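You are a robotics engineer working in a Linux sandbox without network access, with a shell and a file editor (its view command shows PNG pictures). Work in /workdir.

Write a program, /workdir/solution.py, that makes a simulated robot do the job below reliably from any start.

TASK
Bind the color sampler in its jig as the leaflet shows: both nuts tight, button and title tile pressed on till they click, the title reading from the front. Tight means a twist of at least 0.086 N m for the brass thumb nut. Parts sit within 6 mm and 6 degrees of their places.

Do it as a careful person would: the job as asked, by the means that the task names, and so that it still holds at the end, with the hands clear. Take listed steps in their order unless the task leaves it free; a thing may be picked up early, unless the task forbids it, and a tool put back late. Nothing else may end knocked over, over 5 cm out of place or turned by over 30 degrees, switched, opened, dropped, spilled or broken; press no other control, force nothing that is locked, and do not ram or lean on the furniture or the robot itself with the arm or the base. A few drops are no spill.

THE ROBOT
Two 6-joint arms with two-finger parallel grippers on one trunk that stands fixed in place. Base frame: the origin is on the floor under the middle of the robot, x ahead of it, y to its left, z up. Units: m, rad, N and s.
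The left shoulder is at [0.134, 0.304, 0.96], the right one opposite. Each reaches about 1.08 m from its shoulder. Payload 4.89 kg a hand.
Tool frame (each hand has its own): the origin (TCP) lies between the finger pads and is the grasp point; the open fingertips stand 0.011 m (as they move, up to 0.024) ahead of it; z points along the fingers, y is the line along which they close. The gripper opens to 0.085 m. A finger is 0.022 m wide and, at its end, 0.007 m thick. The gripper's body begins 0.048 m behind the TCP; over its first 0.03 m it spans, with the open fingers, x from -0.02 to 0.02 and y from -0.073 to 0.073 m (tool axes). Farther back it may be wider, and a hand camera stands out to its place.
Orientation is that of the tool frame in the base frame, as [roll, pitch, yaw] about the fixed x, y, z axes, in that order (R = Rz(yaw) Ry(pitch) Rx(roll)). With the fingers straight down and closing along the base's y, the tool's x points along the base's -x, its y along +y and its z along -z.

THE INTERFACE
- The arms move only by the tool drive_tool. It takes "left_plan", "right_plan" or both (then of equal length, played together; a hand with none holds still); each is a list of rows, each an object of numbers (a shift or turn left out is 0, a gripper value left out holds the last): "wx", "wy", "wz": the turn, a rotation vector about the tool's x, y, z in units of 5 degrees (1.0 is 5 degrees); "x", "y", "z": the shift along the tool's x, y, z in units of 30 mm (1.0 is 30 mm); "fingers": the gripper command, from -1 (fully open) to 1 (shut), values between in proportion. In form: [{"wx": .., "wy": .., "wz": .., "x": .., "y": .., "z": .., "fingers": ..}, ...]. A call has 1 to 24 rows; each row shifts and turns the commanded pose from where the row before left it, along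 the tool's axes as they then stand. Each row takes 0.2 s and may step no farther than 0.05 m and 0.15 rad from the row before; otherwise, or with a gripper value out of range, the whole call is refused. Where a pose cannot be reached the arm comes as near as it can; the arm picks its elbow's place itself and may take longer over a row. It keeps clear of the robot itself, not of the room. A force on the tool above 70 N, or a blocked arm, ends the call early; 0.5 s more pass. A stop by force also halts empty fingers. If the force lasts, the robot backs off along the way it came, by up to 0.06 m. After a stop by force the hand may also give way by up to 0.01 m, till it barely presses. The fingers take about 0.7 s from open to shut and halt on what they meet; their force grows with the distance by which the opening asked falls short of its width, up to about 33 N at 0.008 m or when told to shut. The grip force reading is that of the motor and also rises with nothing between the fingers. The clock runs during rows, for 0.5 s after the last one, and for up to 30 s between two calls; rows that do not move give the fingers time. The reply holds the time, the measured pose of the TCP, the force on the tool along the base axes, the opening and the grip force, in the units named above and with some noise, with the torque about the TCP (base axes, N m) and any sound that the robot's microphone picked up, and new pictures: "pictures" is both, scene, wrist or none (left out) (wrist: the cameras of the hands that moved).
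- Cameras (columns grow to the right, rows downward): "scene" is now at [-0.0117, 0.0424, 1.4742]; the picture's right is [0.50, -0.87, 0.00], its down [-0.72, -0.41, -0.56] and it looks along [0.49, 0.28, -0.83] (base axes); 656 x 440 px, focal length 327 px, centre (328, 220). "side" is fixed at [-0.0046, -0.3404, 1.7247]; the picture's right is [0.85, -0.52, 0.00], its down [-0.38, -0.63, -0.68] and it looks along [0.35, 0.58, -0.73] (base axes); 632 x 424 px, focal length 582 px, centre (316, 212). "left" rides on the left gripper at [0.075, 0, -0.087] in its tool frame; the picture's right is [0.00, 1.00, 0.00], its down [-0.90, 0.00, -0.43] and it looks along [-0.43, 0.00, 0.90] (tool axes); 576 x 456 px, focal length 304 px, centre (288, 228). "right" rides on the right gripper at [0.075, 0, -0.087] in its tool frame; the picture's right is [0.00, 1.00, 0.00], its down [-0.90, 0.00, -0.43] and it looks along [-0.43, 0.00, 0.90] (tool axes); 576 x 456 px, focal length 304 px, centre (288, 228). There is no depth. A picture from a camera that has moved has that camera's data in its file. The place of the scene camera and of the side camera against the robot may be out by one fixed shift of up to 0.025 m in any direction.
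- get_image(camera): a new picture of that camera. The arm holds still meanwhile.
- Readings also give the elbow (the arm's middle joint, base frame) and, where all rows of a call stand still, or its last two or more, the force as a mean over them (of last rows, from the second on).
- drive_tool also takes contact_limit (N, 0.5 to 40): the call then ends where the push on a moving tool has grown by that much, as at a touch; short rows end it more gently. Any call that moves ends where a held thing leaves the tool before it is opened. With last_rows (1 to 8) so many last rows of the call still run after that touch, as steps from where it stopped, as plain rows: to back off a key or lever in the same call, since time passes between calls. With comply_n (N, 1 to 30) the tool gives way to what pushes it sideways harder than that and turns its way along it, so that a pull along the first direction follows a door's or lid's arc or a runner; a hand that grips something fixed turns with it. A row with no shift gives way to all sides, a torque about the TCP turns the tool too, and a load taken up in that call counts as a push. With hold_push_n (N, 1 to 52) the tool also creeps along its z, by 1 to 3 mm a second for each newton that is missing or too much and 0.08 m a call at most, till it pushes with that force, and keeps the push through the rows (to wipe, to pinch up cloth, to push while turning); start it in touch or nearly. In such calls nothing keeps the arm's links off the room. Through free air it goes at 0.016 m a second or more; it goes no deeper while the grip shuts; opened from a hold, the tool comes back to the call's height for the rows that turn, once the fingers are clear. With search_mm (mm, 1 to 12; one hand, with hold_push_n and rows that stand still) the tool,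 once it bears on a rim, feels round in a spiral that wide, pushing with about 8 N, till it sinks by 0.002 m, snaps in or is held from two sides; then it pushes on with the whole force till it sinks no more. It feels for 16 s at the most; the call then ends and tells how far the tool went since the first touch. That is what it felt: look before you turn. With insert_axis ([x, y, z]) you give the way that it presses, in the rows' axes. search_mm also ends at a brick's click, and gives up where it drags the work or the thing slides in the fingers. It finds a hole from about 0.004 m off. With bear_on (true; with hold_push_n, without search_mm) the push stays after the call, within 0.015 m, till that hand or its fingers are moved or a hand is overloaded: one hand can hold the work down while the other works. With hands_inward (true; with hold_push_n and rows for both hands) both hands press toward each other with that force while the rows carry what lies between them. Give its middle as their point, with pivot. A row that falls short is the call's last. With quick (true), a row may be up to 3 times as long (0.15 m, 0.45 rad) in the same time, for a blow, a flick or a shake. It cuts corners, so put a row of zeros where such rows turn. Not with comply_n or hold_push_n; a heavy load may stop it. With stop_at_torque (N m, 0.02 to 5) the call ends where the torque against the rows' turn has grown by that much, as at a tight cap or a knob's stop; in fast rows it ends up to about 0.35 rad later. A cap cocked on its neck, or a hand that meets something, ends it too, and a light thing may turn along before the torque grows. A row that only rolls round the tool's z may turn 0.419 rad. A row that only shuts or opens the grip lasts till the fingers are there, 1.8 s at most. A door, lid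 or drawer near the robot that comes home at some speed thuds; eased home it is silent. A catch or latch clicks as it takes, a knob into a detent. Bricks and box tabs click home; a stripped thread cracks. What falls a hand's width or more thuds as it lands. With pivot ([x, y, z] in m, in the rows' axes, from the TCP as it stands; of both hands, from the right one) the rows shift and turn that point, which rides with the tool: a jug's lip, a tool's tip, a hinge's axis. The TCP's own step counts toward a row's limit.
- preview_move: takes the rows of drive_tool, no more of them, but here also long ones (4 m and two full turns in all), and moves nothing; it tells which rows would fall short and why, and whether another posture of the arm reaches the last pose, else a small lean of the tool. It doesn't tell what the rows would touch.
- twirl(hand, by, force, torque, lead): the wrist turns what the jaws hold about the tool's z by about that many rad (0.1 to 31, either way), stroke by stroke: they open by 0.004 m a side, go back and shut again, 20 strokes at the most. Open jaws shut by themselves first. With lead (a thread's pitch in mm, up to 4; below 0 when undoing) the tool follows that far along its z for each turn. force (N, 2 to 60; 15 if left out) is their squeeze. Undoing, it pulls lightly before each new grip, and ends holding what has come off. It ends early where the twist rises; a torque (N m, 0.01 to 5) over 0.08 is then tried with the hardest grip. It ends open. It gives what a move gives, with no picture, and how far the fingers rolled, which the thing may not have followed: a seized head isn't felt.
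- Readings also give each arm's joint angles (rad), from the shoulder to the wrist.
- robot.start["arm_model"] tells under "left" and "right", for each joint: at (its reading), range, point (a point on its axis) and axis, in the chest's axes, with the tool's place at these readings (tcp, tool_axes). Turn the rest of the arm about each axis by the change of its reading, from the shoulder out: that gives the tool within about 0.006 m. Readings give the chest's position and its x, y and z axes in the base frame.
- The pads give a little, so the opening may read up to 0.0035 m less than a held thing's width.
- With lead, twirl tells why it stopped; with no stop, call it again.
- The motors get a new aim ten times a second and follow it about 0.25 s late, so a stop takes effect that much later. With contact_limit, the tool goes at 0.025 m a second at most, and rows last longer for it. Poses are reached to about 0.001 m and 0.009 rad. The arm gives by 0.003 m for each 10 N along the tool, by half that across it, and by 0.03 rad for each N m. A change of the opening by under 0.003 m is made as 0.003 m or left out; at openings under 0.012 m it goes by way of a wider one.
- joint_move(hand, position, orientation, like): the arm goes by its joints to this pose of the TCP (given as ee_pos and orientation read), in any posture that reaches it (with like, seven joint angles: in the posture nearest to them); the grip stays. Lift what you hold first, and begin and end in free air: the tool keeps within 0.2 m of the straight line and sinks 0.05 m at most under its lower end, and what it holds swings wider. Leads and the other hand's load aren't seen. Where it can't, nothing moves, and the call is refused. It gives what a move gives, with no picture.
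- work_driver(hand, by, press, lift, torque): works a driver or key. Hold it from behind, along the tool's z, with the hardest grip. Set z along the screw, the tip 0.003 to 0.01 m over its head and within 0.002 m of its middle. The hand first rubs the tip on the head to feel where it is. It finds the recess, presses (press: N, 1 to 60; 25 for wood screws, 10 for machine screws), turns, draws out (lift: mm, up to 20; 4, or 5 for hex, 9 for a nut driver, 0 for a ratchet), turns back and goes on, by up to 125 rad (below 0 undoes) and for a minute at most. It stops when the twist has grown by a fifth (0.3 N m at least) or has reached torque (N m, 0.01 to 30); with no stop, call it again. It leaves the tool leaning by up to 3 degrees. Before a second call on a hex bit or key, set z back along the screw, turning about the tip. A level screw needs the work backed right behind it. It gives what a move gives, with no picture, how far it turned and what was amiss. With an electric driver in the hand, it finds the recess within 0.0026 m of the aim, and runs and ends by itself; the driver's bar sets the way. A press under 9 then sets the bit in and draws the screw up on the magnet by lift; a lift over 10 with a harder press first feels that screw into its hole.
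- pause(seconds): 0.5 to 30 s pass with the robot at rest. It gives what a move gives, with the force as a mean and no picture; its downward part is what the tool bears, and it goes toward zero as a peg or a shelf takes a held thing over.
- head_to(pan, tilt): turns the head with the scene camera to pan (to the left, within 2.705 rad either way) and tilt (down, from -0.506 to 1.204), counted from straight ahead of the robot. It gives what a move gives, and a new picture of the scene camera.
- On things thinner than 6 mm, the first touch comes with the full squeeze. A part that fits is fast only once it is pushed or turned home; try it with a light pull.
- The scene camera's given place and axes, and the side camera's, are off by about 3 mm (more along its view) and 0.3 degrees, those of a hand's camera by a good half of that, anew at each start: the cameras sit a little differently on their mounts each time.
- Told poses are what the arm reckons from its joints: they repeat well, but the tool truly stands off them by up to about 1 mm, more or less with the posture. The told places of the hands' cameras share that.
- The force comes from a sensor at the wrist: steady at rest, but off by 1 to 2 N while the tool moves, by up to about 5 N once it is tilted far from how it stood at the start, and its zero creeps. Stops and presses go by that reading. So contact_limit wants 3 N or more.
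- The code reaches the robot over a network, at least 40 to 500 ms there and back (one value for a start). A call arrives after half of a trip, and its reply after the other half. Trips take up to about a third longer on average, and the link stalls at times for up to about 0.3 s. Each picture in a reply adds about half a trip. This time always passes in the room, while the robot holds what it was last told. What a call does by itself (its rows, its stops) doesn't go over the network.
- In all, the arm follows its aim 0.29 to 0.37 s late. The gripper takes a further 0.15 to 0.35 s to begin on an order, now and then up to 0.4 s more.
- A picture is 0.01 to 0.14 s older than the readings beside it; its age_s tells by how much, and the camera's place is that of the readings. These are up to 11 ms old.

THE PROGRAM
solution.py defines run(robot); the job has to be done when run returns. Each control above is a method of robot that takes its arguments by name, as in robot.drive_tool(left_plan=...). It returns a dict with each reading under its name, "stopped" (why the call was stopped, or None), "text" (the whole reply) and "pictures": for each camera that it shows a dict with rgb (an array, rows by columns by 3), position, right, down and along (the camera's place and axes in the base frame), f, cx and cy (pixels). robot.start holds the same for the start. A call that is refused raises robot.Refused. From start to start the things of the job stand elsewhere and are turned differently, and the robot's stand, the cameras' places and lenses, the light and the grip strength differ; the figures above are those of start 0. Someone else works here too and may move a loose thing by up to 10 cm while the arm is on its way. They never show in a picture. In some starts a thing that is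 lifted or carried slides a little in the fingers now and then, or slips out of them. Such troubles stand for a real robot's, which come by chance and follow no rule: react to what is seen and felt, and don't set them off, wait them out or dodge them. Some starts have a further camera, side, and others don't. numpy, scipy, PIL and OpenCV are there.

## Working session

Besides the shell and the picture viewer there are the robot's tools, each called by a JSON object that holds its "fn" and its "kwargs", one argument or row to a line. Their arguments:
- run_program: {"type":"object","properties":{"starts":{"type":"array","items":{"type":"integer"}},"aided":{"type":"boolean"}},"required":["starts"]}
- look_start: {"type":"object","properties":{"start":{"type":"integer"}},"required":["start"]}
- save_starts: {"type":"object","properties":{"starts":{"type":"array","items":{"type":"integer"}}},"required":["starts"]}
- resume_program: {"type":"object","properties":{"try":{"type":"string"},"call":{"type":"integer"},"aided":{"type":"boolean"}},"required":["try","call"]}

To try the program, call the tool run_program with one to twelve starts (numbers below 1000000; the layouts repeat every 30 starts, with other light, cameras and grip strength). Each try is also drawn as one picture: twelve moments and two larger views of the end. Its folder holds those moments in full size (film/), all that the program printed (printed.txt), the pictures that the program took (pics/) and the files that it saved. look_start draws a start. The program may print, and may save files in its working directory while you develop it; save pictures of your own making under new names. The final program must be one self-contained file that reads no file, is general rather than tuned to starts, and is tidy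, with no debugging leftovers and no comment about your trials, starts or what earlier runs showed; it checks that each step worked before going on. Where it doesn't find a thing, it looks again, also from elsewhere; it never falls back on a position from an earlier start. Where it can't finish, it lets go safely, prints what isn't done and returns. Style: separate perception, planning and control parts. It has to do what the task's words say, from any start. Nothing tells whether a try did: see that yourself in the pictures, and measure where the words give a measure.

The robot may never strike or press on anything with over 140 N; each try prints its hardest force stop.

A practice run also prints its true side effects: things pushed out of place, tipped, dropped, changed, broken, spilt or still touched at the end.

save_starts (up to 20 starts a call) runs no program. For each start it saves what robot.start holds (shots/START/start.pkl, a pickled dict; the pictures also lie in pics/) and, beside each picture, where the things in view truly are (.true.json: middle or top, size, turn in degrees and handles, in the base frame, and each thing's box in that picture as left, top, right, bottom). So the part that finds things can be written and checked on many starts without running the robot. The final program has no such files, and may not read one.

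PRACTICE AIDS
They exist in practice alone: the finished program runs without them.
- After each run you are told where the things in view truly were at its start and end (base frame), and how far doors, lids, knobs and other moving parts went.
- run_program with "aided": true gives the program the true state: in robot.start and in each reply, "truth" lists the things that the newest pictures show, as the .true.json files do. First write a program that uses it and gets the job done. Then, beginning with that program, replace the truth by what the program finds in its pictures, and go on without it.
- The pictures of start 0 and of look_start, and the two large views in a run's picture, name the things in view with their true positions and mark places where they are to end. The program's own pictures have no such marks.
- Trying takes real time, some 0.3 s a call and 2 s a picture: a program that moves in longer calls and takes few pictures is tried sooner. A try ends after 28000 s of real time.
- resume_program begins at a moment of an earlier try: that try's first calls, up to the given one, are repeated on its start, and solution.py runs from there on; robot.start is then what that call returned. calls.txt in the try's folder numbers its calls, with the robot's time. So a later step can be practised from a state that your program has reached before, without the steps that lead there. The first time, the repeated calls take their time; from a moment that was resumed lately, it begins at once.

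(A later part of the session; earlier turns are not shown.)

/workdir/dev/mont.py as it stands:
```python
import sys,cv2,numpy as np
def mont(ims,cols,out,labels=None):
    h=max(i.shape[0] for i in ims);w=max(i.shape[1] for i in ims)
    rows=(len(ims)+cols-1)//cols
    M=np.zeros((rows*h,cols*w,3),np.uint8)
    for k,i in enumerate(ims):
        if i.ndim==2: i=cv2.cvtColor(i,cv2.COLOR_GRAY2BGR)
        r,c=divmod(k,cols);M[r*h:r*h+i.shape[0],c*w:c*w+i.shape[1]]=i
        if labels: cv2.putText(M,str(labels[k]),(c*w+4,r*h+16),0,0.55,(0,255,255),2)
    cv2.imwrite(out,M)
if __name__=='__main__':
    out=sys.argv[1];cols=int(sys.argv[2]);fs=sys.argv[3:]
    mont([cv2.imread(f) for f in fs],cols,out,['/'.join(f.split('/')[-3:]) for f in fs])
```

```bash
cd /workdir && cat dev/src/3_find.py dev/src/4_plan.py
```

```text
# ======================================================================== perception: finding parts by colour and shape

def grid(low, high, cell, z):
    x, y = np.meshgrid(np.arange(low[0], high[0], cell), np.arange(low[1], high[1], cell), indexing='ij')
    return np.dstack([x, y, np.full_like(x, z)])


def chart(view, image, points):
    """The image's values at a grid of points, and which of these points the view shows."""
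    pixels = view.project(points).astype(np.float32)
    return cv2.remap(image, pixels[..., 0], pixels[..., 1], cv2.INTER_LINEAR), view.shows(pixels)


def colour_features(view):
    logs = np.log(cv2.GaussianBlur(view.rgb, (0, 0), 0.8) + 6)
    return np.dstack([logs[..., 0] - logs[..., 1], logs[..., 2] - logs[..., 1], logs.mean(2)])


class Palette:
    """Tells the kit's colours apart in one camera, whose cast it takes from a view of the bench."""

    def __init__(self, view, low, high):
        features, shown = chart(view, colour_features(view), grid(low, high, 3 * MM, TABLE_Z))
        self.cast = np.median(features[shown], axis=0) - BENCH_COLOUR

    def share(self, view, *colours):
        """How likely each pixel is to be of one of these colours."""
        if view.shares is None:
            features = colour_features(view) - self.cast
            odds = {name: (1 + (((features - mean) / spread) ** 2).sum(2) / 8) ** -5.5 / np.prod(spread)
                    for name, (mean, spread) in COLOURS.items()}
            total = sum(odds.values())
            view.shares = {name: (value / total).astype(np.float32) for name, value in odds.items()}
        return sum(view.shares[colour] for colour in colours)


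def stencils(kind, heading, cell):
    """The weights of the cells that have the part's colour, and of those that lack it."""
    half = int(np.hypot(kind.length, kind.width) / 2 / cell) + 5
    x, y = np.mgrid[-half:half + 1, -half:half + 1] * cell
    c, s = np.cos(heading), np.sin(heading)
    x, y = c * x + s * y, c * y - s * x
    distance = kind.distance(x, y)
    inside, outside = distance < -0.5 * cell, (distance > 1.5 * cell) & (distance < 4.5 * cell)
    if kind is JIG:
        inside &= COVER.distance(x, y) > 0
        outside |= COVER.distance(x, y) < -cell
    if kind is NUT:
        inside &= np.hypot(x, y) > 3 * MM
    return [(cells / cells.sum()).astype(np.float32) for cells in (inside, outside)]


@dataclass
class Sighting:
    """Where a view seems to show a part; the heading holds for either end."""
    pose: Pose
    score: float
    view: View


def search(view, palette, kind, low, high, z, least=0.25):
    """The places between the corners low and high where the view shows the part's colour in its shape."""
    cell = float(np.clip(min(kind.length, kind.width) / 18, 1 * MM, 3 * MM))
    margin = max(kind.length, kind.width) / 2 + 5 * cell
    points = grid(np.asarray(low[:2]) - margin, np.asarray(high[:2]) + margin, cell, z)
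    share, shown = chart(view, palette.share(view, kind.colour), points)
    layers = np.dstack([share * shown, shown]).astype(np.float32)
    headings = [np.pi / 2] if kind.round else np.arange(0, np.pi, np.pi / 30)
    scores = []
    for heading in headings:
        inside, outside = (cv2.filter2D(layers, -1, weights, borderType=cv2.BORDER_CONSTANT)
                           for weights in stencils(kind, heading, cell))
        contrast = inside[..., 0] / (inside[..., 1] + 1e-3) - 1.5 * outside[..., 0] / (outside[..., 1] + 1e-3)
        scores.append(contrast * np.clip(2 * np.minimum(inside[..., 1], outside[..., 1] + 0.1) - 0.6, 0, 1))
    scores = np.array(scores)
    best = scores.max(0)
    span = int(min(kind.length, kind.width) / cell) + 4 | 1
    within = np.all((points[..., :2] >= low[:2]) & (points[..., :2] <= high[:2]), axis=2)
    peaks = np.argwhere(within & (best >= least) & (best == cv2.dilate(best, np.ones((span, span)))))
    found = [Sighting(Pose.level(points[i, j], headings[scores[:, i, j].argmax()]), float(best[i, j]), view)
             for i, j in peaks]
    return sorted(found, key=lambda sighting: -sighting.score)


def resting_guesses(kind, sighting, table_z):
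    """The ways in which a sighted part may lie: flat at several heights or, if a plate, leaning."""
    ways = [(lift, 0.0) for lift in (0.0, 7 * MM, RACK_HEIGHT, 28 * MM, 44 * MM)]
    if kind.plate:
        ways += [(PLATE_WIDTH / 2 * np.sin(roll), side * roll) for roll in (0.22, 0.45) for side in (1, -1)]
    pixel = sighting.view.project(sighting.pose.p)
    for lift, roll in ways:
        place = sighting.view.on_plane(pixel, table_z + lift + kind.height)
        yield Pose.level(place, sighting.pose.heading).nudged([0, 0, 0, roll, 0, 0])


def end_for_end(pose):
    return pose.nudged([0, 0, 0, 0, 0, np.pi])


def best_fit(views, kind, guesses, freedom, reaches):
    """The best of the fits that start from these guesses."""
    freedom = np.array(freedom) * [1, 1, 1, 1, 1, not kind.round]
    best = None
    for guess in guesses:
        fit = fit_outline(views, kind.outline, guess, freedom, reaches)
        if best is None or fit.support > best.support + 0.02:
            best = fit
    return best


def colour_match(view, palette, kind, pose):
    """The share of the part's top, were it at this pose, that has its colour."""
    top = grid((-kind.length / 2, -kind.width / 2), (kind.length / 2, kind.width / 2), 1 * MM, 0.0)
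    share, shown = chart(view, palette.share(view, kind.colour), pose.apply(top))
    use = shown & (kind.distance(top[..., 0], top[..., 1]) < -1 * MM)
    return float(share[use].mean()) if use.any() else 0.0


def underline_strength(view, tile):
    """How much redder the tile is where its underline belongs than on the opposite line."""
    line = grid((-12 * MM, 7.5 * MM), (12 * MM, 9 * MM), 0.5 * MM, 0.0)
    redness = colour_features(view)[..., 0]
    here, opposite = (chart(view, redness, pose.apply(line))[0].mean() for pose in (tile, end_for_end(tile)))
    return here - opposite


def sidesteps(pose):
    """Starts for fits among close, parallel edges."""
    steps = (0.0, 1.5 * MM, -1.5 * MM)
    return [pose.nudged([x, y, 0, 0, 0, 0]) for x in steps for y in steps]


def measure_plate(views, kind, sighting, table_z):
    freedom = [8 * MM, 8 * MM, 5 * MM, 0.1, 0.1, 0.15]
    fit = None
    for _ in range(3):
        guesses = list(resting_guesses(kind, sighting, table_z))
        fit = best_fit(views, kind, ([fit.pose] if fit else []) + guesses, freedom, (9, 5, 3, 2, 1.5))
        if kind.long:
            fit = best_fit(views, kind, (fit.pose, end_for_end(fit.pose)), freedom, (5, 3, 2, 1.5))
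        if fit.support > 0.85:
            break
        sighting = Sighting(fit.pose, sighting.score, sighting.view)
    return fit


def measure_small(views, kind, sighting, table_z):
    freedom = [3 * MM, 3 * MM, 1.5 * MM, 0.0, 0.0, 0.15]
    reaches = (3, 2, 1.5) if kind.round else (6, 3, 2, 1.5)
    guesses = [guess for pose in resting_guesses(kind, sighting, table_z) for guess in sidesteps(pose)]
    fit = best_fit(views, kind, guesses, freedom, reaches)
    if abs(fit.pose.p[2] - kind.height - table_z) < 4 * MM:
        freedom[2] = 0.0
        fit = best_fit(views, kind, [fit.pose.at_height(table_z + kind.height)], freedom, (3, 2, 1.5))
    if kind is TILE:
        ends = [best_fit(views, kind, sidesteps(pose), freedom, (2, 1.5, 1.5))
                for pose in (fit.pose, end_for_end(fit.pose))]
        return max(ends, key=lambda end: underline_strength(views[0], end.pose))
    return fit


def measure(views, kind, sighting, table_z):
    """Fits a sighted part to close pictures, trying each way in which it may lie."""
    return (measure_plate if kind.plate else measure_small)(views, kind, sighting, table_z)


def measure_held(view, kind, held):
    """Fits a part in the fingers near its last known pose in the tool's frame, else farther off."""
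    guess = view.tool @ held
    if kind.long:
        # Seen at this slant the far end is easily mistaken for the swatch's edge.
        view.hide(guess.apply(kind.corners() * [0.2, 1.2, 1] - [PLATE_LENGTH / 2, 0, 0]))
    near = sidesteps(guess) if kind is TILE else [guess]
    rise, pitch = (2 * MM, 0.03) if kind.long else (0.3 * MM, 0.01)
    fit = best_fit([view], kind, near, [3 * MM, 3 * MM, rise, 0.005, pitch, 0.05], (4, 3, 2, 1.5))
    if fit.support < 0.75:
        far = [(view.tool @ held.shifted(np.array([x, 0, z]) * MM)).nudged([0, 0, 0, 0, pitch, 0])
               for x in (0, 4, -4, 8, -8) for z in (0, 3) for pitch in (0, 0.15, -0.15)]
        other = best_fit([view], kind, far, [3 * MM, 3 * MM, 2 * MM, 0.03, 0.1, 0.05], (6, 3, 2, 1.5))
        fit = other if other.support > fit.support + 0.1 else fit
    return Fit(view.tool.inverse() @ fit.pose, fit.support, fit.count)


def recognised(views, palette, kind, fit):
    """Tells whether a fit stands for a real part of this kind."""
    if fit.support < (0.64 if kind.plate else 0.55) or fit.count < 20:
        return False
    if colour_match(views[0], palette, kind, fit.pose) < 0.35:
        return False
    return kind is not TILE or underline_strength(views[0], fit.pose) > 0.1


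# ======================================================================== planning

def bearing(place):
    dx, dy = place[:2] - SHOULDER
    return np.arctan2(dy, dx)


def wound(pose):
    """The pose's heading, counted so that no turn between two such headings meets the wrist's stop."""
    return bearing(pose.p) + (pose.heading - bearing(pose.p)) % (2 * np.pi)


def wrist_room(pose):
    """How far the pose's heading is from the one at which the wrist meets its stop."""
    return abs(wrap(pose.heading - bearing(pose.p)))


def within_wrist(pose):
    """The pose, turned about the vertical as little as keeps the wrist off its stop."""
    lack = max(0.0, WRIST_MARGIN - wrist_room(pose)) * np.sign(wrap(pose.heading - bearing(pose.p)))
    return Pose(pose.p, turn(UP * lack) @ pose.R)


def survey_pose(x, y):
    """High over the bench, with the camera on the robot's side and tipped to look ahead."""
    return tool_pose([x, y, TABLE_Z + 0.26], np.pi, (0.0, -0.2, 0.0))


def roll_of(part):
    """The angle by which the part rises along its y."""
    return float(np.arcsin(part.R[2, 1]))


@dataclass
class Grip:
    """The tool's pose for taking a part, the part's width between the fingers and their opening on the way down."""
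    pose: Pose
    width: float
    opening: float


class Bench:
    """The measured jig, and the places, ways and grips that follow from it."""

    def __init__(self, jig):
        self.jig = self.posts = jig
        self.table_z = jig.p[2] - JIG_HEIGHT
        self.travel_z = self.table_z + 97 * MM
        self.low, self.high = jig.p[:2] + BENCH_LOW, jig.p[:2] + BENCH_HIGH

    def seat(self, kind, level):
        return self.posts.nudged([HOLE_ALONG - kind.hole_along, 0, (level + 1) * PLATE, 0, 0, 0])

    def post_tip(self, side):
        return self.posts.apply([HOLE_ALONG, side * HOLE_ACROSS, POST_HEIGHT])

    def post_corners(self, side, radius):
        return self.post_tip(side) + [(x, y, z) for x in (-radius, radius) for y in (-radius, radius)
                                      for z in (2 * MM, -12 * MM)]

    def leaflet_corners(self):
        return [(self.jig.p[0] + LEAFLET_FOOT + 10 * MM + LEAFLET_SLOPE * z, self.jig.p[1] + y, self.table_z + z)
                for y in LEAFLET_SIDES for z in (0.0, LEAFLET_HEIGHT)]

    def surveys(self, round_):
        """Places from which the whole bench is seen; they differ from one round to the next."""
        x, y = self.jig.p[:2]
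        if round_ % 2 == 0:
            return [survey_pose(x - 0.07, y + side) for side in (0.0, -0.26, 0.26)]
        return [survey_pose(x - 0.11, y + side) for side in (0.32, 0.13, -0.13, -0.32)]

    def clearance(self, pose, opening):
        """How far the hand keeps from the leaflet, the walls and the finished stack."""
        points = pose.apply(hand_hull(opening))
        x, y, z = (points - [*self.jig.p[:2], self.table_z]).T
        leaflet = np.max([LEAFLET_FOOT + LEAFLET_SLOPE * z - x, LEAFLET_SIDES[0] - y, y - LEAFLET_SIDES[1]], axis=0)
        along, across, up = self.jig.inverse().apply(points).T
        stack = np.maximum(COVER.distance(along, across), up - POST_HEIGHT)
        return float(min(leaflet.min(), stack.min(), (y - WALL_SIDES[0]).min(), (WALL_SIDES[1] - y).min()))

    def look_pose(self, part, along=0.0, across=0.0):
        """Over a point of the part, or as near to that as leaves the hand room."""
        place = Pose.level(part.p, part.heading).apply([along, across, 0])
        pose = within_wrist(tool_pose(place, part.heading).at_height(self.travel_z))
        for _ in range(20):
            if self.clearance(pose, FULL_OPENING) > 8 * MM:
                break
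            inward = (self.jig.p - [0.15, 0, 0] - pose.p) * [1, 1, 0]
            pose = within_wrist(pose.shifted(inward / np.linalg.norm(inward) * 8 * MM))
        return pose

    def look_poses(self, kind, part):
        """Two views that together give the depth: one from straight over the part or its holes, one from aside."""
        if kind.long:
            aside = np.sign(part.R[:2, 1] @ (self.jig.p - [0.05, 0, 0] - part.p)[:2])
            return [self.look_pose(part), self.look_pose(part, across=aside * 40 * MM)]
        return [self.look_pose(part, along=-60 * MM), self.look_pose(part)]

    def route(self, start, goal):
        """Up, across along a lane well short of the leaflet, and down."""
        lane = self.jig.p[0] + 50 * MM
        first, last = (pose.at_height(max(pose.p[2], self.travel_z)) for pose in (start, goal))
        way = [first]
        if np.linalg.norm((first.p - last.p)[:2]) > 70 * MM or abs(wound(first) - wound(last)) > 0.5:
            way += [within_wrist(pose.shifted([lane - pose.p[0], 0, 0])) for pose in (first, last) if pose.p[0] > lane]
        return way + [last, goal]

    def plate_grip(self, kind, part):
        """Across the plate's middle with the tips well under it. For a leaning plate the tool rolls only slightly."""
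        frame = part.nudged([0, 0, 0, np.clip(roll_of(part), -0.1, 0.1) - roll_of(part), 0, 0])
        _, across, up = (frame.inverse() @ part).apply(kind.corners()).T
        width = np.ptp(across)
        middle = [0.0, (across.min() + across.max()) / 2, up.min() - GRIP_DEPTH + tip_reach(width)]
        on_table = part.apply(kind.corners())[:, 2].min() < self.table_z + 5 * MM
        return Grip(within_wrist(frame @ Pose(np.array(middle), FINGERS_DOWN)), width,
                    width + (8 if on_table else 12) * MM)

    def small_grip(self, kind, part, obstacles):
        """The grip whose fingers come down on the freest ground; obstacles tells how taken points are."""
        if kind.round:
            headings = self.jig.heading + np.arange(24) * np.pi / 12
        else:
            headings = part.heading + np.array([0, np.pi])
        height = part.p[2] - kind.height + 3 * MM + tip_reach(kind.width)
        shifts = np.array([0, 0.5, -0.5, 1, -1]) * min(0.4 * kind.length, 8 * MM)
        options = []
        for heading in headings:
            for shift in shifts:
                for play in (12 * MM, 6 * MM):
                    pose = tool_pose(Pose.level(part.p, heading).apply([shift, 0, 0]), heading).at_height(height)
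                    opening = kind.width + play
                    ground = grid((-12.5 * MM, kind.width / 2 + 3 * MM), (12.6 * MM, opening / 2 + 11 * MM), 1 * MM, 0.0)
                    ground = pose.apply(np.vstack([ground, ground * [1, -1, 1]]))
                    cost = (60 * obstacles(ground).mean() + abs(shift) / (5 * MM) + (12 * MM - play) / (5 * MM)
                            + 0.2 * abs(wrap(heading - self.jig.heading)) + 100 * (wrist_room(pose) < WRIST_MARGIN)
                            + max(0.0, 5 * MM - self.clearance(pose, opening)) / MM)
                    options.append((cost, Grip(pose, kind.width, opening)))
        dbg('grips', [(round(c, 2), g.pose, g.opening) for c, g in sorted(options, key=lambda option: option[0])[:3]])  #DBG
        return min(options, key=lambda option: option[0])[1]

    def ground_obstacles(self, view, palette):
        """A function that tells for a grid of points how likely something stands on the table there."""
        def obstacles(points):
            points = points * [1, 1, 0] + UP * (self.table_z + 4 * MM)
            free, shown = chart(view, palette.share(view, 'table', 'shade', 'black'), points)
            along, across, _ = np.moveaxis(self.jig.inverse().apply(points), -1, 0)
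            return np.where(JIG.distance(along, across) < 0, 1.0, np.where(shown, np.clip(1 - 2 * free, 0, 1), 0.1))
        return obstacles


def shift_onto_support(part):
    """The level shift that brings a leaning plate's middle well over the rack that it leans on."""
    roll = roll_of(part)
    uphill = part.R[:, 1] * [1, 1, 0] * np.sign(roll)
    foot_to_rack = min(PLATE_WIDTH, RACK_HEIGHT / np.tan(abs(roll)))
    return uphill / np.linalg.norm(uphill) * (foot_to_rack - PLATE_WIDTH / 2 + 27 * MM)
```

```bash
cd /workdir && cat dev/src/5_hand.py; cat dev/build.py; cat dev/src/only1.py
```

```text
# ======================================================================== control: the arm

class Hand:
    """The left arm, its gripper and its camera. Poses are in the frame of the camera's told places."""

    def __init__(self, robot):
        self.robot = robot
        self.mount = np.zeros(6)
        self.fingers = -1.0
        self.offset = View(robot.start['pictures']['left']).tool.p - np.array(robot.start['left_ee_pos'])
        self.aim = None
        self.clicked = False
        self._note(robot.start)

    def _note(self, reply):
        """Takes in a reply. The next move starts from the measured place and the commanded attitude."""
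        self.stopped = reply['stopped'] or ''
        self.pose = Pose(np.array(reply['left_ee_pos']) + self.offset,
                         Rotation.from_euler('xyz', reply['left_orientation']).as_matrix())
        self.opening = reply['left_gripper_width']
        heard = [line for line in reply['text'].splitlines() if 'heard' in line]
        self.clicked |= any('snap' in line or 'click' in line for line in heard)
        follows = self.aim is not None and Rotation.from_matrix(self.pose.R @ self.aim.R.T).magnitude() < 0.02
        self.aim = Pose(self.pose.p, self.aim.R if follows else self.pose.R)
        self.t = reply['t']  #DBG
        dbg(f"    t{reply['t']:.1f}", self.pose, 'F', reply['left_force'], reply['left_ft_torque'], 'w', self.opening, reply['left_finger_force'], (reply['stopped'] or '')[:200].replace('the force on the tool changed by as much as was asked; the commanded pose now lies on the row\'s line, as far along as the tool got', 'touch'), *[l for l in reply['text'].splitlines() if not l.startswith(('left_','right_','t:','chest','head','truth','left joints','stopped'))])  #DBG

    def _row(self, start, end):
        step = start.inverse() @ end
        x, y, z = step.p / (30 * MM)
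        wx, wy, wz = Rotation.from_matrix(step.R).as_rotvec() / np.radians(5)
        row = dict(x=x, y=y, z=z, wx=wx, wy=wy, wz=wz, fingers=self.fingers)
        return {key: float(value) for key, value in row.items()}

    @staticmethod
    def _between(start, end, step):
        h0, h1, lean0, lean1 = wound(start), wound(end), start.split()[1], end.split()[1]
        swing = abs(h1 - h0) + np.linalg.norm(lean1 - lean0)
        count = int(np.ceil(max(np.linalg.norm(end.p - start.p) / step, swing / 0.14) - 1e-6))
        return [tool_pose(start.p + (end.p - start.p) * t, h0 + (h1 - h0) * t, lean0 + (lean1 - lean0) * t)
                for t in np.linspace(0, 1, count + 1)[1:]]

    def _drive(self, poses, **options):
        """Sends the poses as rows; tells whether all of them were played."""
        last = self.aim
        for first in range(0, len(poses), 24):
            batch = poses[first:first + 24]
            rows = [self._row(a, b) for a, b in zip([last] + batch, batch)]
            last = self.aim = batch[-1]
            dbg(f'  drive n{len(rows)}', last, options or '')  #DBG
            self._note(self.robot.drive_tool(left_plan=rows, **options))
            if self.stopped:
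                return False
        return True

    def move(self, *goals, step=40 * MM):
        """Goes through the goals in straight lines and comes to rest; tells whether it got to the last."""
        for _ in range(3):
            poses, start = [], self.aim
            for goal in goals:
                poses += self._between(start, goal, step)
                start = goal
            if not self._drive(poses + [start] * 3):
                return False
            if np.linalg.norm(self.pose.p - start.p) < 2.5 * MM:
                return True
            goals = goals[-1:]
        return False

    def sink(self, depth, limit, step=1.5 * MM):
        """Goes straight down until a touch of limit newtons; tells whether the way was free."""
        poses = self._between(self.aim, self.aim.shifted(-UP * max(depth, 0.0)), step)
        return self._drive(poses, contact_limit=limit)

    def settle(self, point, target, tolerance=0.3 * MM):
        """Brings a point of the tool's frame over the target, always from one side, as the joints stick."""
        for gain in (1.0, 0.6, 0.5, 0.5, 0.5):
            miss = (target - self.pose.apply(point)) * [1, 1, 0]
            dbg('   miss', miss * 1e3)  #DBG
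            if np.linalg.norm(miss) < tolerance:
                return
            goal = self.aim.shifted(miss * gain)
            if not self._drive([goal.shifted(np.array([2.5, 2.5, 0]) * MM)] * 3 + [goal] * 4):
                return

    def circle(self, radius, push):
        """Circles twice about where it stands while it pushes down."""
        radii = radius * np.minimum(1.0, np.minimum(np.arange(1, 23) / 4, np.arange(21, -1, -1) / 2))
        angles = np.arange(22) * np.pi / 4.5
        shifts = radii[:, None] * np.column_stack([np.cos(angles), np.sin(angles), np.zeros(22)])
        self._drive([self.aim.shifted(shift) for shift in shifts], hold_push_n=push)

    def push(self, force):
        self._drive([self.aim] * 8, hold_push_n=force)

    def set_opening(self, opening):
        fingers = float(np.clip(1 - 2 * opening / FULL_OPENING, -1, 1))
        if fingers != self.fingers:
            self.fingers = fingers
            self._drive([self.aim] * 5)

    def twirl(self, torque):
        """Turns a nut on for a while; tells whether the twist rose to the torque."""
        dbg('  twirl')  #DBG
        self._note(self.robot.twirl(hand='left', by=31, lead=THREAD_PITCH_MM, torque=torque))
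        self.fingers = float(1 - 2 * self.opening / FULL_OPENING)
        return 'rose to the torque' in self.stopped

    def look(self, holding=False):
        reply = self.robot.get_image(camera='left')
        keep('view', (reply['pictures']['left'], self.pose.p, self.pose.R, self.opening, self.mount, reply.get('truth')))  #DBG
        self.shots = getattr(self, 'shots', -1) + 1; dbg('  view', self.shots)  #DBG
        return View(reply['pictures']['left'], self.mount, self.opening + (6 * MM if holding else 0.0))
import sys,glob,os
os.chdir('/workdir/dev/src')
args=sys.argv[1:]; final='final' in args; args=[a for a in args if a!='final']
parts=sorted(glob.glob('[0-9]_*.py'))
s=''.join(open(f).read() for f in parts+args)
if final: s=''.join(l for l in s.splitlines(True) if '#DBG' not in l)
open('/workdir/solution.py','w').write(s); compile(s,'solution.py','exec'); print(len(s.splitlines()),'lines')
def ONLY(b, steps):  #DBG
    def special(tries):  #DBG
        y = b.bench.jig.p[1]; b.survey()  #DBG
        cand = [(max(abs(s.pose.p[0] - 0.45) - (0.0 if k.colour == 'red' else -0.01), 0), k) for k in (STACK[2], STACK[4], STACK[8]) for s in b.sightings(k)[:1]]  #DBG
        b.stack(max(cand, key=lambda c: c[0])[1], 0, 0)  #DBG
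    def small(k):  #DBG
        def f(tries):  #DBG
            b.pick(k); b.watch_load(); b.put_back(); b.rise()  #DBG
        return f  #DBG
    return [steps[0], ('special', special), steps[2], ('nut', small(NUT)), ('nut2', small(NUT)), ('button', small(BUTTON)), ('tile', small(TILE))]  #DBG
```

```bash
cd /workdir && cat dev/src/6_job.py
```

```text
# ======================================================================== control: the job

class Setback(Exception):
    """A try went wrong; the step can be tried again."""


@dataclass
class Load:
    """The part in the fingers: its pose in the tool's frame, and the tool's pose where it was taken."""
    kind: Kind
    held: Pose
    origin: Pose


class Binder:
    """Finds, takes and fits the parts, and checks each step."""

    def __init__(self, robot):
        self.hand = Hand(robot)
        self.bench = self.palette = self.cover = self.load = None
        self.overviews = []
        self.surveys_made = 0
        self.fitted = []

    # ---------------------------------------------------------------- moving

    def check_load(self):
        if self.load and ('left the tool' in self.hand.stopped or self.hand.opening < 0.75 * self.load.kind.width):
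            name, self.load = self.load.kind.name, None
            raise Setback(f'the {name} slipped out of the fingers')

    def move(self, *goals, step=40 * MM):
        arrived = self.hand.move(*goals, step=min(step, 25 * MM) if self.load else step)
        self.check_load()
        if not arrived:
            raise Setback(f'the arm fell short ({self.hand.stopped})')

    def go(self, goal):
        self.move(*self.bench.route(self.hand.aim, goal))

    def rise(self):
        if self.hand.pose.p[2] < self.bench.travel_z - 3 * MM:
            self.move(self.hand.aim.at_height(self.bench.travel_z), step=12 * MM)

    def sink(self, depth, limit=3):
        free = self.hand.sink(depth, limit)
        self.check_load()
        return free

    def release(self):
        kind, self.load = self.load.kind, None
        self.hand.set_opening(kind.width + 12 * MM)

    # ---------------------------------------------------------------- finding

    def find_jig(self):
        """Finds the jig, feels its height, and measures it, its posts and the camera's seat."""
        hand = self.hand
        for y in SHOULDER[1] + np.array([0.03, 0.2, -0.15]):
            self.move(survey_pose(0.42, y))
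            view = hand.look()
            self.palette = Palette(view, (0.28, y - 0.25), (0.6, y + 0.25))
            sightings = search(view, self.palette, JIG, (0.3, y - 0.25), (0.65, y + 0.25), TABLE_Z + 8 * MM, 0.55)
            if sightings:
                break
        else:
            raise Setback('the jig is not in sight')
        jig = sightings[0].pose.at_height(TABLE_Z + JIG_HEIGHT)
        views = []
        for place, turned in (((0, -30, 118), 1), ((20, 0, 118), 2), ((-20, 0, 118), 0), ((0, 0, 80), 0)):
            self.move(tool_pose(jig.apply(np.array(place) * MM), jig.heading + turned * np.pi / 2))
            views.append(hand.look())
        hand.set_opening(20 * MM)
        self.move(hand.aim.at_height(jig.p[2] + tip_reach(hand.opening) + 8 * MM))
        touched = not hand.sink(14 * MM, 4, 1 * MM)
        jig = jig.at_height(hand.pose.p[2] - tip_reach(hand.opening))
        self.move(hand.aim.shifted(UP * 60 * MM))
        hand.set_opening(FULL_OPENING)
        hand.mount, fit = calibrate(views, jig)
        posts = max((fit_outline(views[2:], posts_outline(), pose, [2 * MM, 2 * MM, 0.3 * MM, 0, 0, 0.002], (3, 2, 1.5))
                     for pose in (fit.pose, end_for_end(fit.pose))), key=lambda end: end.support)
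        dbg('JIG', sightings[0].pose, sightings[0].score, 'mount', hand.mount * 1e3, fit, 'posts', posts)  #DBG
        if not touched or fit.support < 0.6 or posts.support < 0.4:
            raise Setback('the jig could not be measured')
        self.bench = Bench(Pose(fit.pose.p, posts.pose.R))
        self.bench.posts = posts.pose.at_height(fit.pose.p[2])

    def look_from(self, pose):
        """A picture from there, without the leaflet's drawings."""
        self.go(pose)
        view = self.hand.look()
        view.hide(self.bench.leaflet_corners())
        return view

    def survey(self):
        self.hand.set_opening(FULL_OPENING)
        self.overviews = [self.look_from(pose) for pose in self.bench.surveys(self.surveys_made)]
        self.surveys_made += 1

    def is_fitted(self, kind, part):
        """Tells whether this is the back cover or a part that has been fitted already."""
        if kind is COVER and not self.fitted:
            return np.linalg.norm(part.p - self.bench.jig.p) < 10 * MM
        return any(other is kind and np.linalg.norm(part.p - pose.p) < 4 * MM for other, pose in self.fitted)

    def sightings(self, kind):
        """The likely places of a part in the overviews, the surest and the nearest to the jig first."""
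        bench, found = self.bench, []
        z = bench.table_z + kind.height + (RACK_HEIGHT if kind.plate else 0.0)
        for view in self.overviews:
            if kind is NUT:
                for side in (1, -1):
                    view.hide(bench.post_corners(side, 5 * MM))
            found += search(view, self.palette, kind, bench.low, bench.high, z)
        found.sort(key=lambda seen: 2 * np.linalg.norm(seen.pose.p - bench.jig.p) - seen.score)
        best = max((seen.score for seen in found), default=0.0)
        distinct = []
        for seen in found:
            if seen.score > 0.6 * best and all(np.linalg.norm(seen.pose.p - other.pose.p) > 15 * MM for other in distinct):
                distinct.append(seen)
        dbg('sightings', kind.name, [(s.pose, round(s.score, 2)) for s in distinct])  #DBG
        return distinct[:5]

    def inspect(self, kind, part):
        """Measures a sighted part from close by. Gives its pose and the view from above, or None."""
        bench = self.bench
        if abs(wrap(part.heading - bench.jig.heading)) > np.pi / 2:
            part = end_for_end(part)
        for _ in range(3):
            first, second = bench.look_poses(kind, part)
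            views = [self.look_from(first)]
            sightings = search(views[0], self.palette, kind, part.p - 35 * MM, part.p + 35 * MM, part.p[2], 0.15)
            if not sightings:
                return None
            views.append(self.look_from(second))
            fit = measure(views, kind, sightings[0], bench.table_z)
            known = recognised(views, self.palette, kind, fit)
            dbg('INSPECT', kind.name, round(sightings[0].score, 2), fit, known)  #DBG
            found = fit.pose if known else sightings[0].pose
            if not (known and kind.long) and abs(wrap(found.heading - part.heading)) > np.pi / 2:
                found = found if known and kind is TILE else end_for_end(found)
            turned = kind.long and abs(wrap(found.heading - part.heading)) > 0.4
            if not turned and np.linalg.norm((found.p - part.p)[:2]) < 20 * MM:
                found = Pose.level(found.p, found.heading) if found.lean < LEVEL_ENOUGH else found
                return (found, views[0]) if known and not self.is_fitted(kind, found) else None
            part = found
        return None

    def locate(self, kind):
        for round_ in range(3):
            if round_ or not self.overviews:
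                self.survey()
            for sighting in self.sightings(kind):
                found = self.inspect(kind, sighting.pose)
                if found:
                    return found
        raise Setback(f'no {kind.name} was found')

    def seen_at(self, kind, place):
        """The pose of the part that stands at or near this place, or None."""
        views = [self.look_from(pose) for pose in self.bench.look_poses(kind, place)]
        tilt = 0.03 if kind.plate else 0.0
        guesses = [place.shifted(UP * rise * MM) for rise in (0, 3, 6)]
        fit = best_fit(views, kind, guesses, [2 * MM, 2 * MM, 3 * MM, tilt, tilt, 0.03], (4, 3, 2, 1.5))
        known = recognised(views, self.palette, kind, fit)
        dbg('SEEN', kind.name, fit, known, 'off', (fit.pose.p - place.p) * 1e3)  #DBG
        return fit.pose if known and np.linalg.norm((fit.pose.p - place.p)[:2]) < 4 * MM else None

    # ---------------------------------------------------------------- taking

    def close_on(self, kind, grip):
        """Goes down round the part and shuts the fingers in two stages, as their tips reach farther while closing."""
        hand, narrow = self.hand, grip.width + 4 * MM
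        growth = tip_reach(narrow) - tip_reach(grip.opening)
        if not hand.sink(hand.pose.p[2] - grip.pose.p[2], 4) and growth > 1 * MM:
            hand.move(hand.aim.shifted(UP * growth))
        if grip.opening - narrow > 3 * MM:
            hand.set_opening(narrow)
        if hand.pose.p[2] - grip.pose.p[2] > 1.2 * MM:
            hand.sink(hand.pose.p[2] - grip.pose.p[2], 4, 0.8 * MM)
        hand.set_opening(0.0)
        if abs(hand.opening - grip.width) > 2 * MM + 0.05 * grip.width:
            hand.set_opening(grip.opening)
            raise Setback(f'the fingers missed the {kind.name}')

    def take(self, kind, part, grip):
        """Comes down on a measured part, makes sure that it is still there, and grips it."""
        hand = self.hand
        hand.set_opening(grip.opening)
        top = part.apply(kind.corners())[:, 2].max()
        self.go(grip.pose.at_height(top + tip_reach(grip.opening) + 8 * MM))
        fit = fit_outline([hand.look()], kind.outline, part, [2 * MM, 2 * MM, 0.3 * MM, 0, 0, 0.02 * (not kind.round)],
                          (4, 2, 1.5))
        shift = (fit.pose.p - part.p) * [1, 1, 0]
        dbg('HOVER', fit, shift * 1e3)  #DBG
        if fit.support < 0.5 or np.linalg.norm(shift) > 3 * MM:
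            raise Setback(f'the {kind.name} is no longer where it was')
        hand.settle(np.zeros(3), grip.pose.p + shift, 1 * MM)
        self.close_on(kind, grip)
        held = hand.pose.inverse() @ fit.pose
        squared = tool_pose([held.p[0], 0.0, held.p[2]], np.pi * round(held.heading / np.pi), held.split()[1])
        self.load = Load(kind, squared, hand.pose)
        dbg('HELD', held, squared)  #DBG
        for view in self.overviews:
            view.hide(part.apply(kind.corners() * 1.1))

    def lay_flat(self, kind, part):
        """Sets a leaning plate down flat on what it leans against."""
        self.take(kind, part, self.bench.plate_grip(kind, part))
        lifted = self.hand.aim.shifted(UP * (RACK_HEIGHT + 7 * MM))
        self.move(lifted, lifted.shifted(shift_onto_support(part)), step=8 * MM)
        self.sink(RACK_HEIGHT + 7 * MM)
        self.release()
        self.rise()
        return Pose.level(part.p + shift_onto_support(part), part.heading).at_height(self.bench.table_z + RACK_HEIGHT + PLATE)

    def pick(self, kind):
        part, view = self.locate(kind)
        if kind.plate and abs(roll_of(part)) > 0.12:
            found = self.inspect(kind, self.lay_flat(kind, part))
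            if not found or abs(roll_of(found[0])) > 0.12:
                raise Setback(f'the {kind.name} does not lie flat')
            part = found[0]
        if kind.plate:
            self.take(kind, part, self.bench.plate_grip(kind, part))
        else:
            self.take(kind, part, self.bench.small_grip(kind, part, self.bench.ground_obstacles(view, self.palette)))
        self.rise()

    def watch_load(self):
        """Measures the part in the fingers anew; tells how far it had moved."""
        load = self.load
        fit = measure_held(self.hand.look(holding=True), load.kind, load.held)
        dbg('WATCH', fit)  #DBG
        if fit.support < 0.45:
            raise Setback(f'the {load.kind.name} cannot be made out in the fingers')
        moved = np.linalg.norm(fit.pose.apply(load.kind.corners()) - load.held.apply(load.kind.corners()), axis=1).max()
        load.held = fit.pose
        return moved

    def underside(self, along=0.0):
        """The point of the held part's underside that is to meet its place, in the tool's frame."""
        return self.load.held.apply([along, 0, -self.load.kind.height])

    def height_over(self, z, along=0.0):
        return self.hand.pose.apply(self.underside(along))[2] - z

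    def hover(self, goal, along=0.0):
        """Brings the held part to the goal, looking at how it sits in the fingers before and after."""
        load, hand = self.load, self.hand

        def tool():
            if load.kind.round:
                return tool_pose(goal.p - tool_pose(np.zeros(3), goal.heading).apply(load.held.p), goal.heading)
            return goal @ load.held.inverse()

        if np.linalg.norm((hand.pose.p - tool().p)[:2]) > 10 * MM:
            self.go(tool().at_height(max(self.bench.travel_z, tool().p[2] + 8 * MM)))
        else:
            self.move(hand.aim.at_height(tool().p[2] + 5 * MM), step=8 * MM)
        self.watch_load()
        for _ in range(3):
            self.move(tool(), step=8 * MM)
            hand.settle(self.underside(along), goal.apply([along, 0, -load.kind.height]))
            self.check_load()
            if self.watch_load() < 0.6 * MM:
                return

    def put_back(self):
        """Sets the part in the fingers down where it was taken."""
        self.rise()
        self.go(self.load.origin.shifted(UP * 15 * MM))
        self.sink(15 * MM, 4)
        self.release()

    # ---------------------------------------------------------------- fitting

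    def thread(self, seat):
        """Lowers the held plate over the posts to its seat and lets it go."""
        along, tips = self.load.kind.hole_along, self.bench.post_tip(0)[2]
        floor = seat.p[2] - PLATE
        for _ in range(3):
            self.hover(seat.at_height(tips + PLATE + 3 * MM), along)
            for radius in (0.8, 1.2, 1.6, 0.0):
                self.sink(self.height_over(floor, along) - 0.8 * MM)
                dbg('GAP', self.height_over(floor, along) * 1e3)  #DBG
                if self.height_over(floor, along) < GRIP_DEPTH + 1.5 * MM or not radius:
                    break
                self.hand.circle(radius * MM, 3)
                self.check_load()
                self.watch_load()
            if self.height_over(floor, along) < GRIP_DEPTH + 4 * MM:
                self.release()
                self.rise()
                return
        raise Setback(f'the {self.load.kind.name} did not go over the posts')

    def stack(self, kind, level, tries):
        seat = self.bench.seat(kind, level)
        placed = self.seen_at(kind, seat) if tries else None
        if placed is None or placed.p[2] - seat.p[2] > (1.8 if tries < 2 else 4) * MM:
            self.pick(kind)
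            self.thread(seat)
            placed = self.seen_at(kind, seat)
            if placed is None or placed.p[2] - seat.p[2] > (1.8 if tries < 1 else 4) * MM:
                raise Setback(f'the {kind.name} is not down on the stack')
        self.cover = placed
        self.fitted.append((kind, placed))

    def nut_seat(self, side):
        return Pose.level(self.bench.post_tip(side), self.bench.jig.heading).at_height(self.cover.p[2] + NUT.height)

    def start_nut(self, side):
        """Sets the held nut on the post's tip."""
        tip = self.bench.post_tip(side)
        for _ in range(3):
            self.hover(self.nut_seat(side).at_height(tip[2] + NUT.height + 3 * MM))
            for radius in (0.6, 1.0, 1.4, 0.0):
                self.sink(self.height_over(tip[2] - 6 * MM))
                dbg('NUTGAP', self.height_over(tip[2]) * 1e3)  #DBG
                if self.height_over(tip[2]) < -3 * MM:
                    self.release()
                    return
                if radius:
                    self.hand.circle(radius * MM, 3)
                    self.check_load()
        raise Setback('the nut did not go on the post')

    def tighten(self, side):
        """Turns the nut on the post until the twist has risen."""
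        hand, seat = self.hand, self.nut_seat(side)
        grip = tool_pose(seat.p + UP * (tip_reach(NUT.width) - 5 * MM), seat.heading)
        for _ in range(6):
            hand.set_opening(NUT.width + 12 * MM)
            if np.linalg.norm(hand.pose.p - grip.p) > 15 * MM:
                self.go(grip.shifted(UP * 15 * MM))
            self.move(grip, step=4 * MM)
            hand.settle(np.zeros(3), grip.p, 0.4 * MM)
            if hand.twirl(TIGHT_TORQUE):
                hand.set_opening(NUT.width + 12 * MM)
                self.rise()
                return
        raise Setback('the nut does not get tight')

    def screw_on(self, side, tries):
        seat = self.nut_seat(side)
        if not (tries and self.seen_at(NUT, seat)):
            self.pick(NUT)
            self.start_nut(side)
        self.tighten(side)
        placed = self.seen_at(NUT, seat)
        if placed is None or placed.p[2] - seat.p[2] > 2.5 * MM:
            raise Setback('the nut is not down on the cover')
        self.fitted.append((NUT, placed))

    def retighten(self, side, tries):
        self.tighten(side)

    def press(self):
        """Pushes harder and harder until the click is heard."""
        for force in (6, 12, 18, 24, 30, 36):
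            if self.hand.clicked:
                break
            self.hand.push(force)
        return self.hand.clicked

    def press_on(self, kind, along, tries):
        hand = self.hand
        self.cover = self.seen_at(COVER, self.cover) or self.cover
        seat = Pose.level(self.cover.apply([along, 0, kind.height]), self.cover.heading)
        if seat.R[0, 1] > 0:
            seat = end_for_end(seat)
        self.pick(kind)
        hand.clicked = False
        for _ in range(3):
            self.hover(seat.shifted(UP * 9 * MM))
            self.sink(10 * MM, 4)
            dbg('PRESSGAP', self.height_over(seat.p[2] - kind.height) * 1e3)  #DBG
            if self.press():
                break
            hand.circle(1 * MM, 12)
            if self.press():
                break
        else:
            raise Setback(f'the {kind.name} did not click')
        self.release()
        self.rise()
        placed = self.seen_at(kind, seat)
        if placed is None:
            raise Setback(f'the {kind.name} is not in its place')
        self.fitted.append((kind, placed))

    # ---------------------------------------------------------------- the whole job

    def steps(self):
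        yield 'find the jig', lambda tries: self.find_jig()
        for level, kind in enumerate(STACK):
            yield f'stack the {kind.name}', partial(self.stack, kind, level)
        for side, name in ((1, 'first'), (-1, 'second')):
            yield f'screw on the {name} nut', partial(self.screw_on, side)
        yield 'make sure of the first nut', partial(self.retighten, 1)
        yield 'press on the button', partial(self.press_on, BUTTON, STUD_ALONG)
        yield 'press on the title tile', partial(self.press_on, TILE, 0.0)

    def recover(self):
        """Empties the hand and lifts it; whatever was seen before may have moved."""
        self.overviews = []
        try:
            if self.load:
                self.put_back()
        except Setback as setback:
            print(f'While putting a part back: {setback}.')
        if self.load:
            self.sink(0.1, 4)
            self.release()
        if self.hand.opening < 5 * MM:
            self.hand.set_opening(20 * MM)
        self.hand.move(self.hand.aim.at_height(max(self.hand.pose.p[2], TABLE_Z + 0.1)), step=12 * MM)

    def attempt(self, name, step):
        for tries in range(6):
            dbg('=====', name, tries)  #DBG
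            try:
                step(tries)
                return True
            except Setback as setback:
                print(f'Trying to {name}: {setback}.')
                dbg('SETBACK', name, setback, 't', self.hand.t)  #DBG
                self.recover()
        return False

    def withdraw(self):
        if self.bench:
            self.hand.move(*self.bench.route(self.hand.aim, self.bench.surveys(0)[0]))


def run(robot):
    binder = Binder(robot)
    steps = list(binder.steps())
    steps = globals().get('ONLY', lambda b, s: s)(binder, steps)  #DBG
    while steps and binder.attempt(*steps[0]):
        steps.pop(0)
    binder.withdraw()
    print('Not done: ' + '; '.join(name for name, _ in steps) if steps else 'The sampler is bound.')
```

```bash
cd /workdir && ls; ls shots | head -50; ls runs 2>/dev/null | head; ls -d */ ; cat dev/lib.py; cat dev/sec.sh; cat dev/showv.py
```

```text
dev
pics
runs
shots
solution.py
start0
view
0
1
10
11
12
13
14
15
16
17
18
19
2
20
21
22
23
24
25
26
27
28
29
3
4
5
6
7
8
9
003_start0
004_start0
005_start0
006_start35
006_start36
006_start37
006_start40
006_start42
006_start44
006_start46
dev/
pics/
runs/
shots/
start0/
view/
import sys,glob,pickle,types,numpy as np,cv2
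sys.path.insert(0,'/workdir/dev')
from mont import mont
def S():
    s=''.join(open(f).read() for f in sorted(glob.glob('/workdir/dev/src/[0-9]_*.py')))
    m=types.ModuleType('sol'); sys.modules['sol']=m; exec(compile(s,'sol','exec'),m.__dict__); m.dbg=lambda *a:None; m.keep=lambda *a:None
    return m
def kept(run):
    out=[]
    with open(f'/workdir/runs/{run}/keep.pkl','rb') as f:
        while True:
            try: out.append(pickle.load(f))
            except EOFError: return out
def bgr(v): return np.clip(v.rgb if hasattr(v,'rgb') else v,0,255).astype(np.uint8)[...,::-1].copy()
#!/bin/bash
# sec.sh run 'section regex' [nth] [lines]: prints one attempt of a step
awk -v pat="$2" -v n="${3:-1}" '/^=====/{f=0; if ($0 ~ pat){c++; if(c==n) f=1}} f' /workdir/runs/$1/log.txt | sed -E 's/Fit\(pose=//g; s/support=(0\.[0-9][0-9])[0-9]*/s\1/g; s/ lean\[ ?-?0\. +-?0\.\]//g; s/  +/ /g; s/\{.contact_limit.: /{c/; s/stopped in row/row/; s/; the commanded pose.*//' | cut -c1-${W:-170}
import sys; sys.path.insert(0,'/workdir/dev')
from lib import *
# usage: showv.py out cols run:view ...
ims=[];labs=[];cache={}
for a in sys.argv[3:]:
    r,vs=a.split(':')
    if r not in cache: cache[r]=[o for t,o in kept(r) if t=='view']
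    for v in vs.split(','):
        ims.append(bgr(cache[r][int(v)][0]['rgb'])); labs.append(f'{r}:{v}')
mont(ims,int(sys.argv[2]),sys.argv[1],labs)
```

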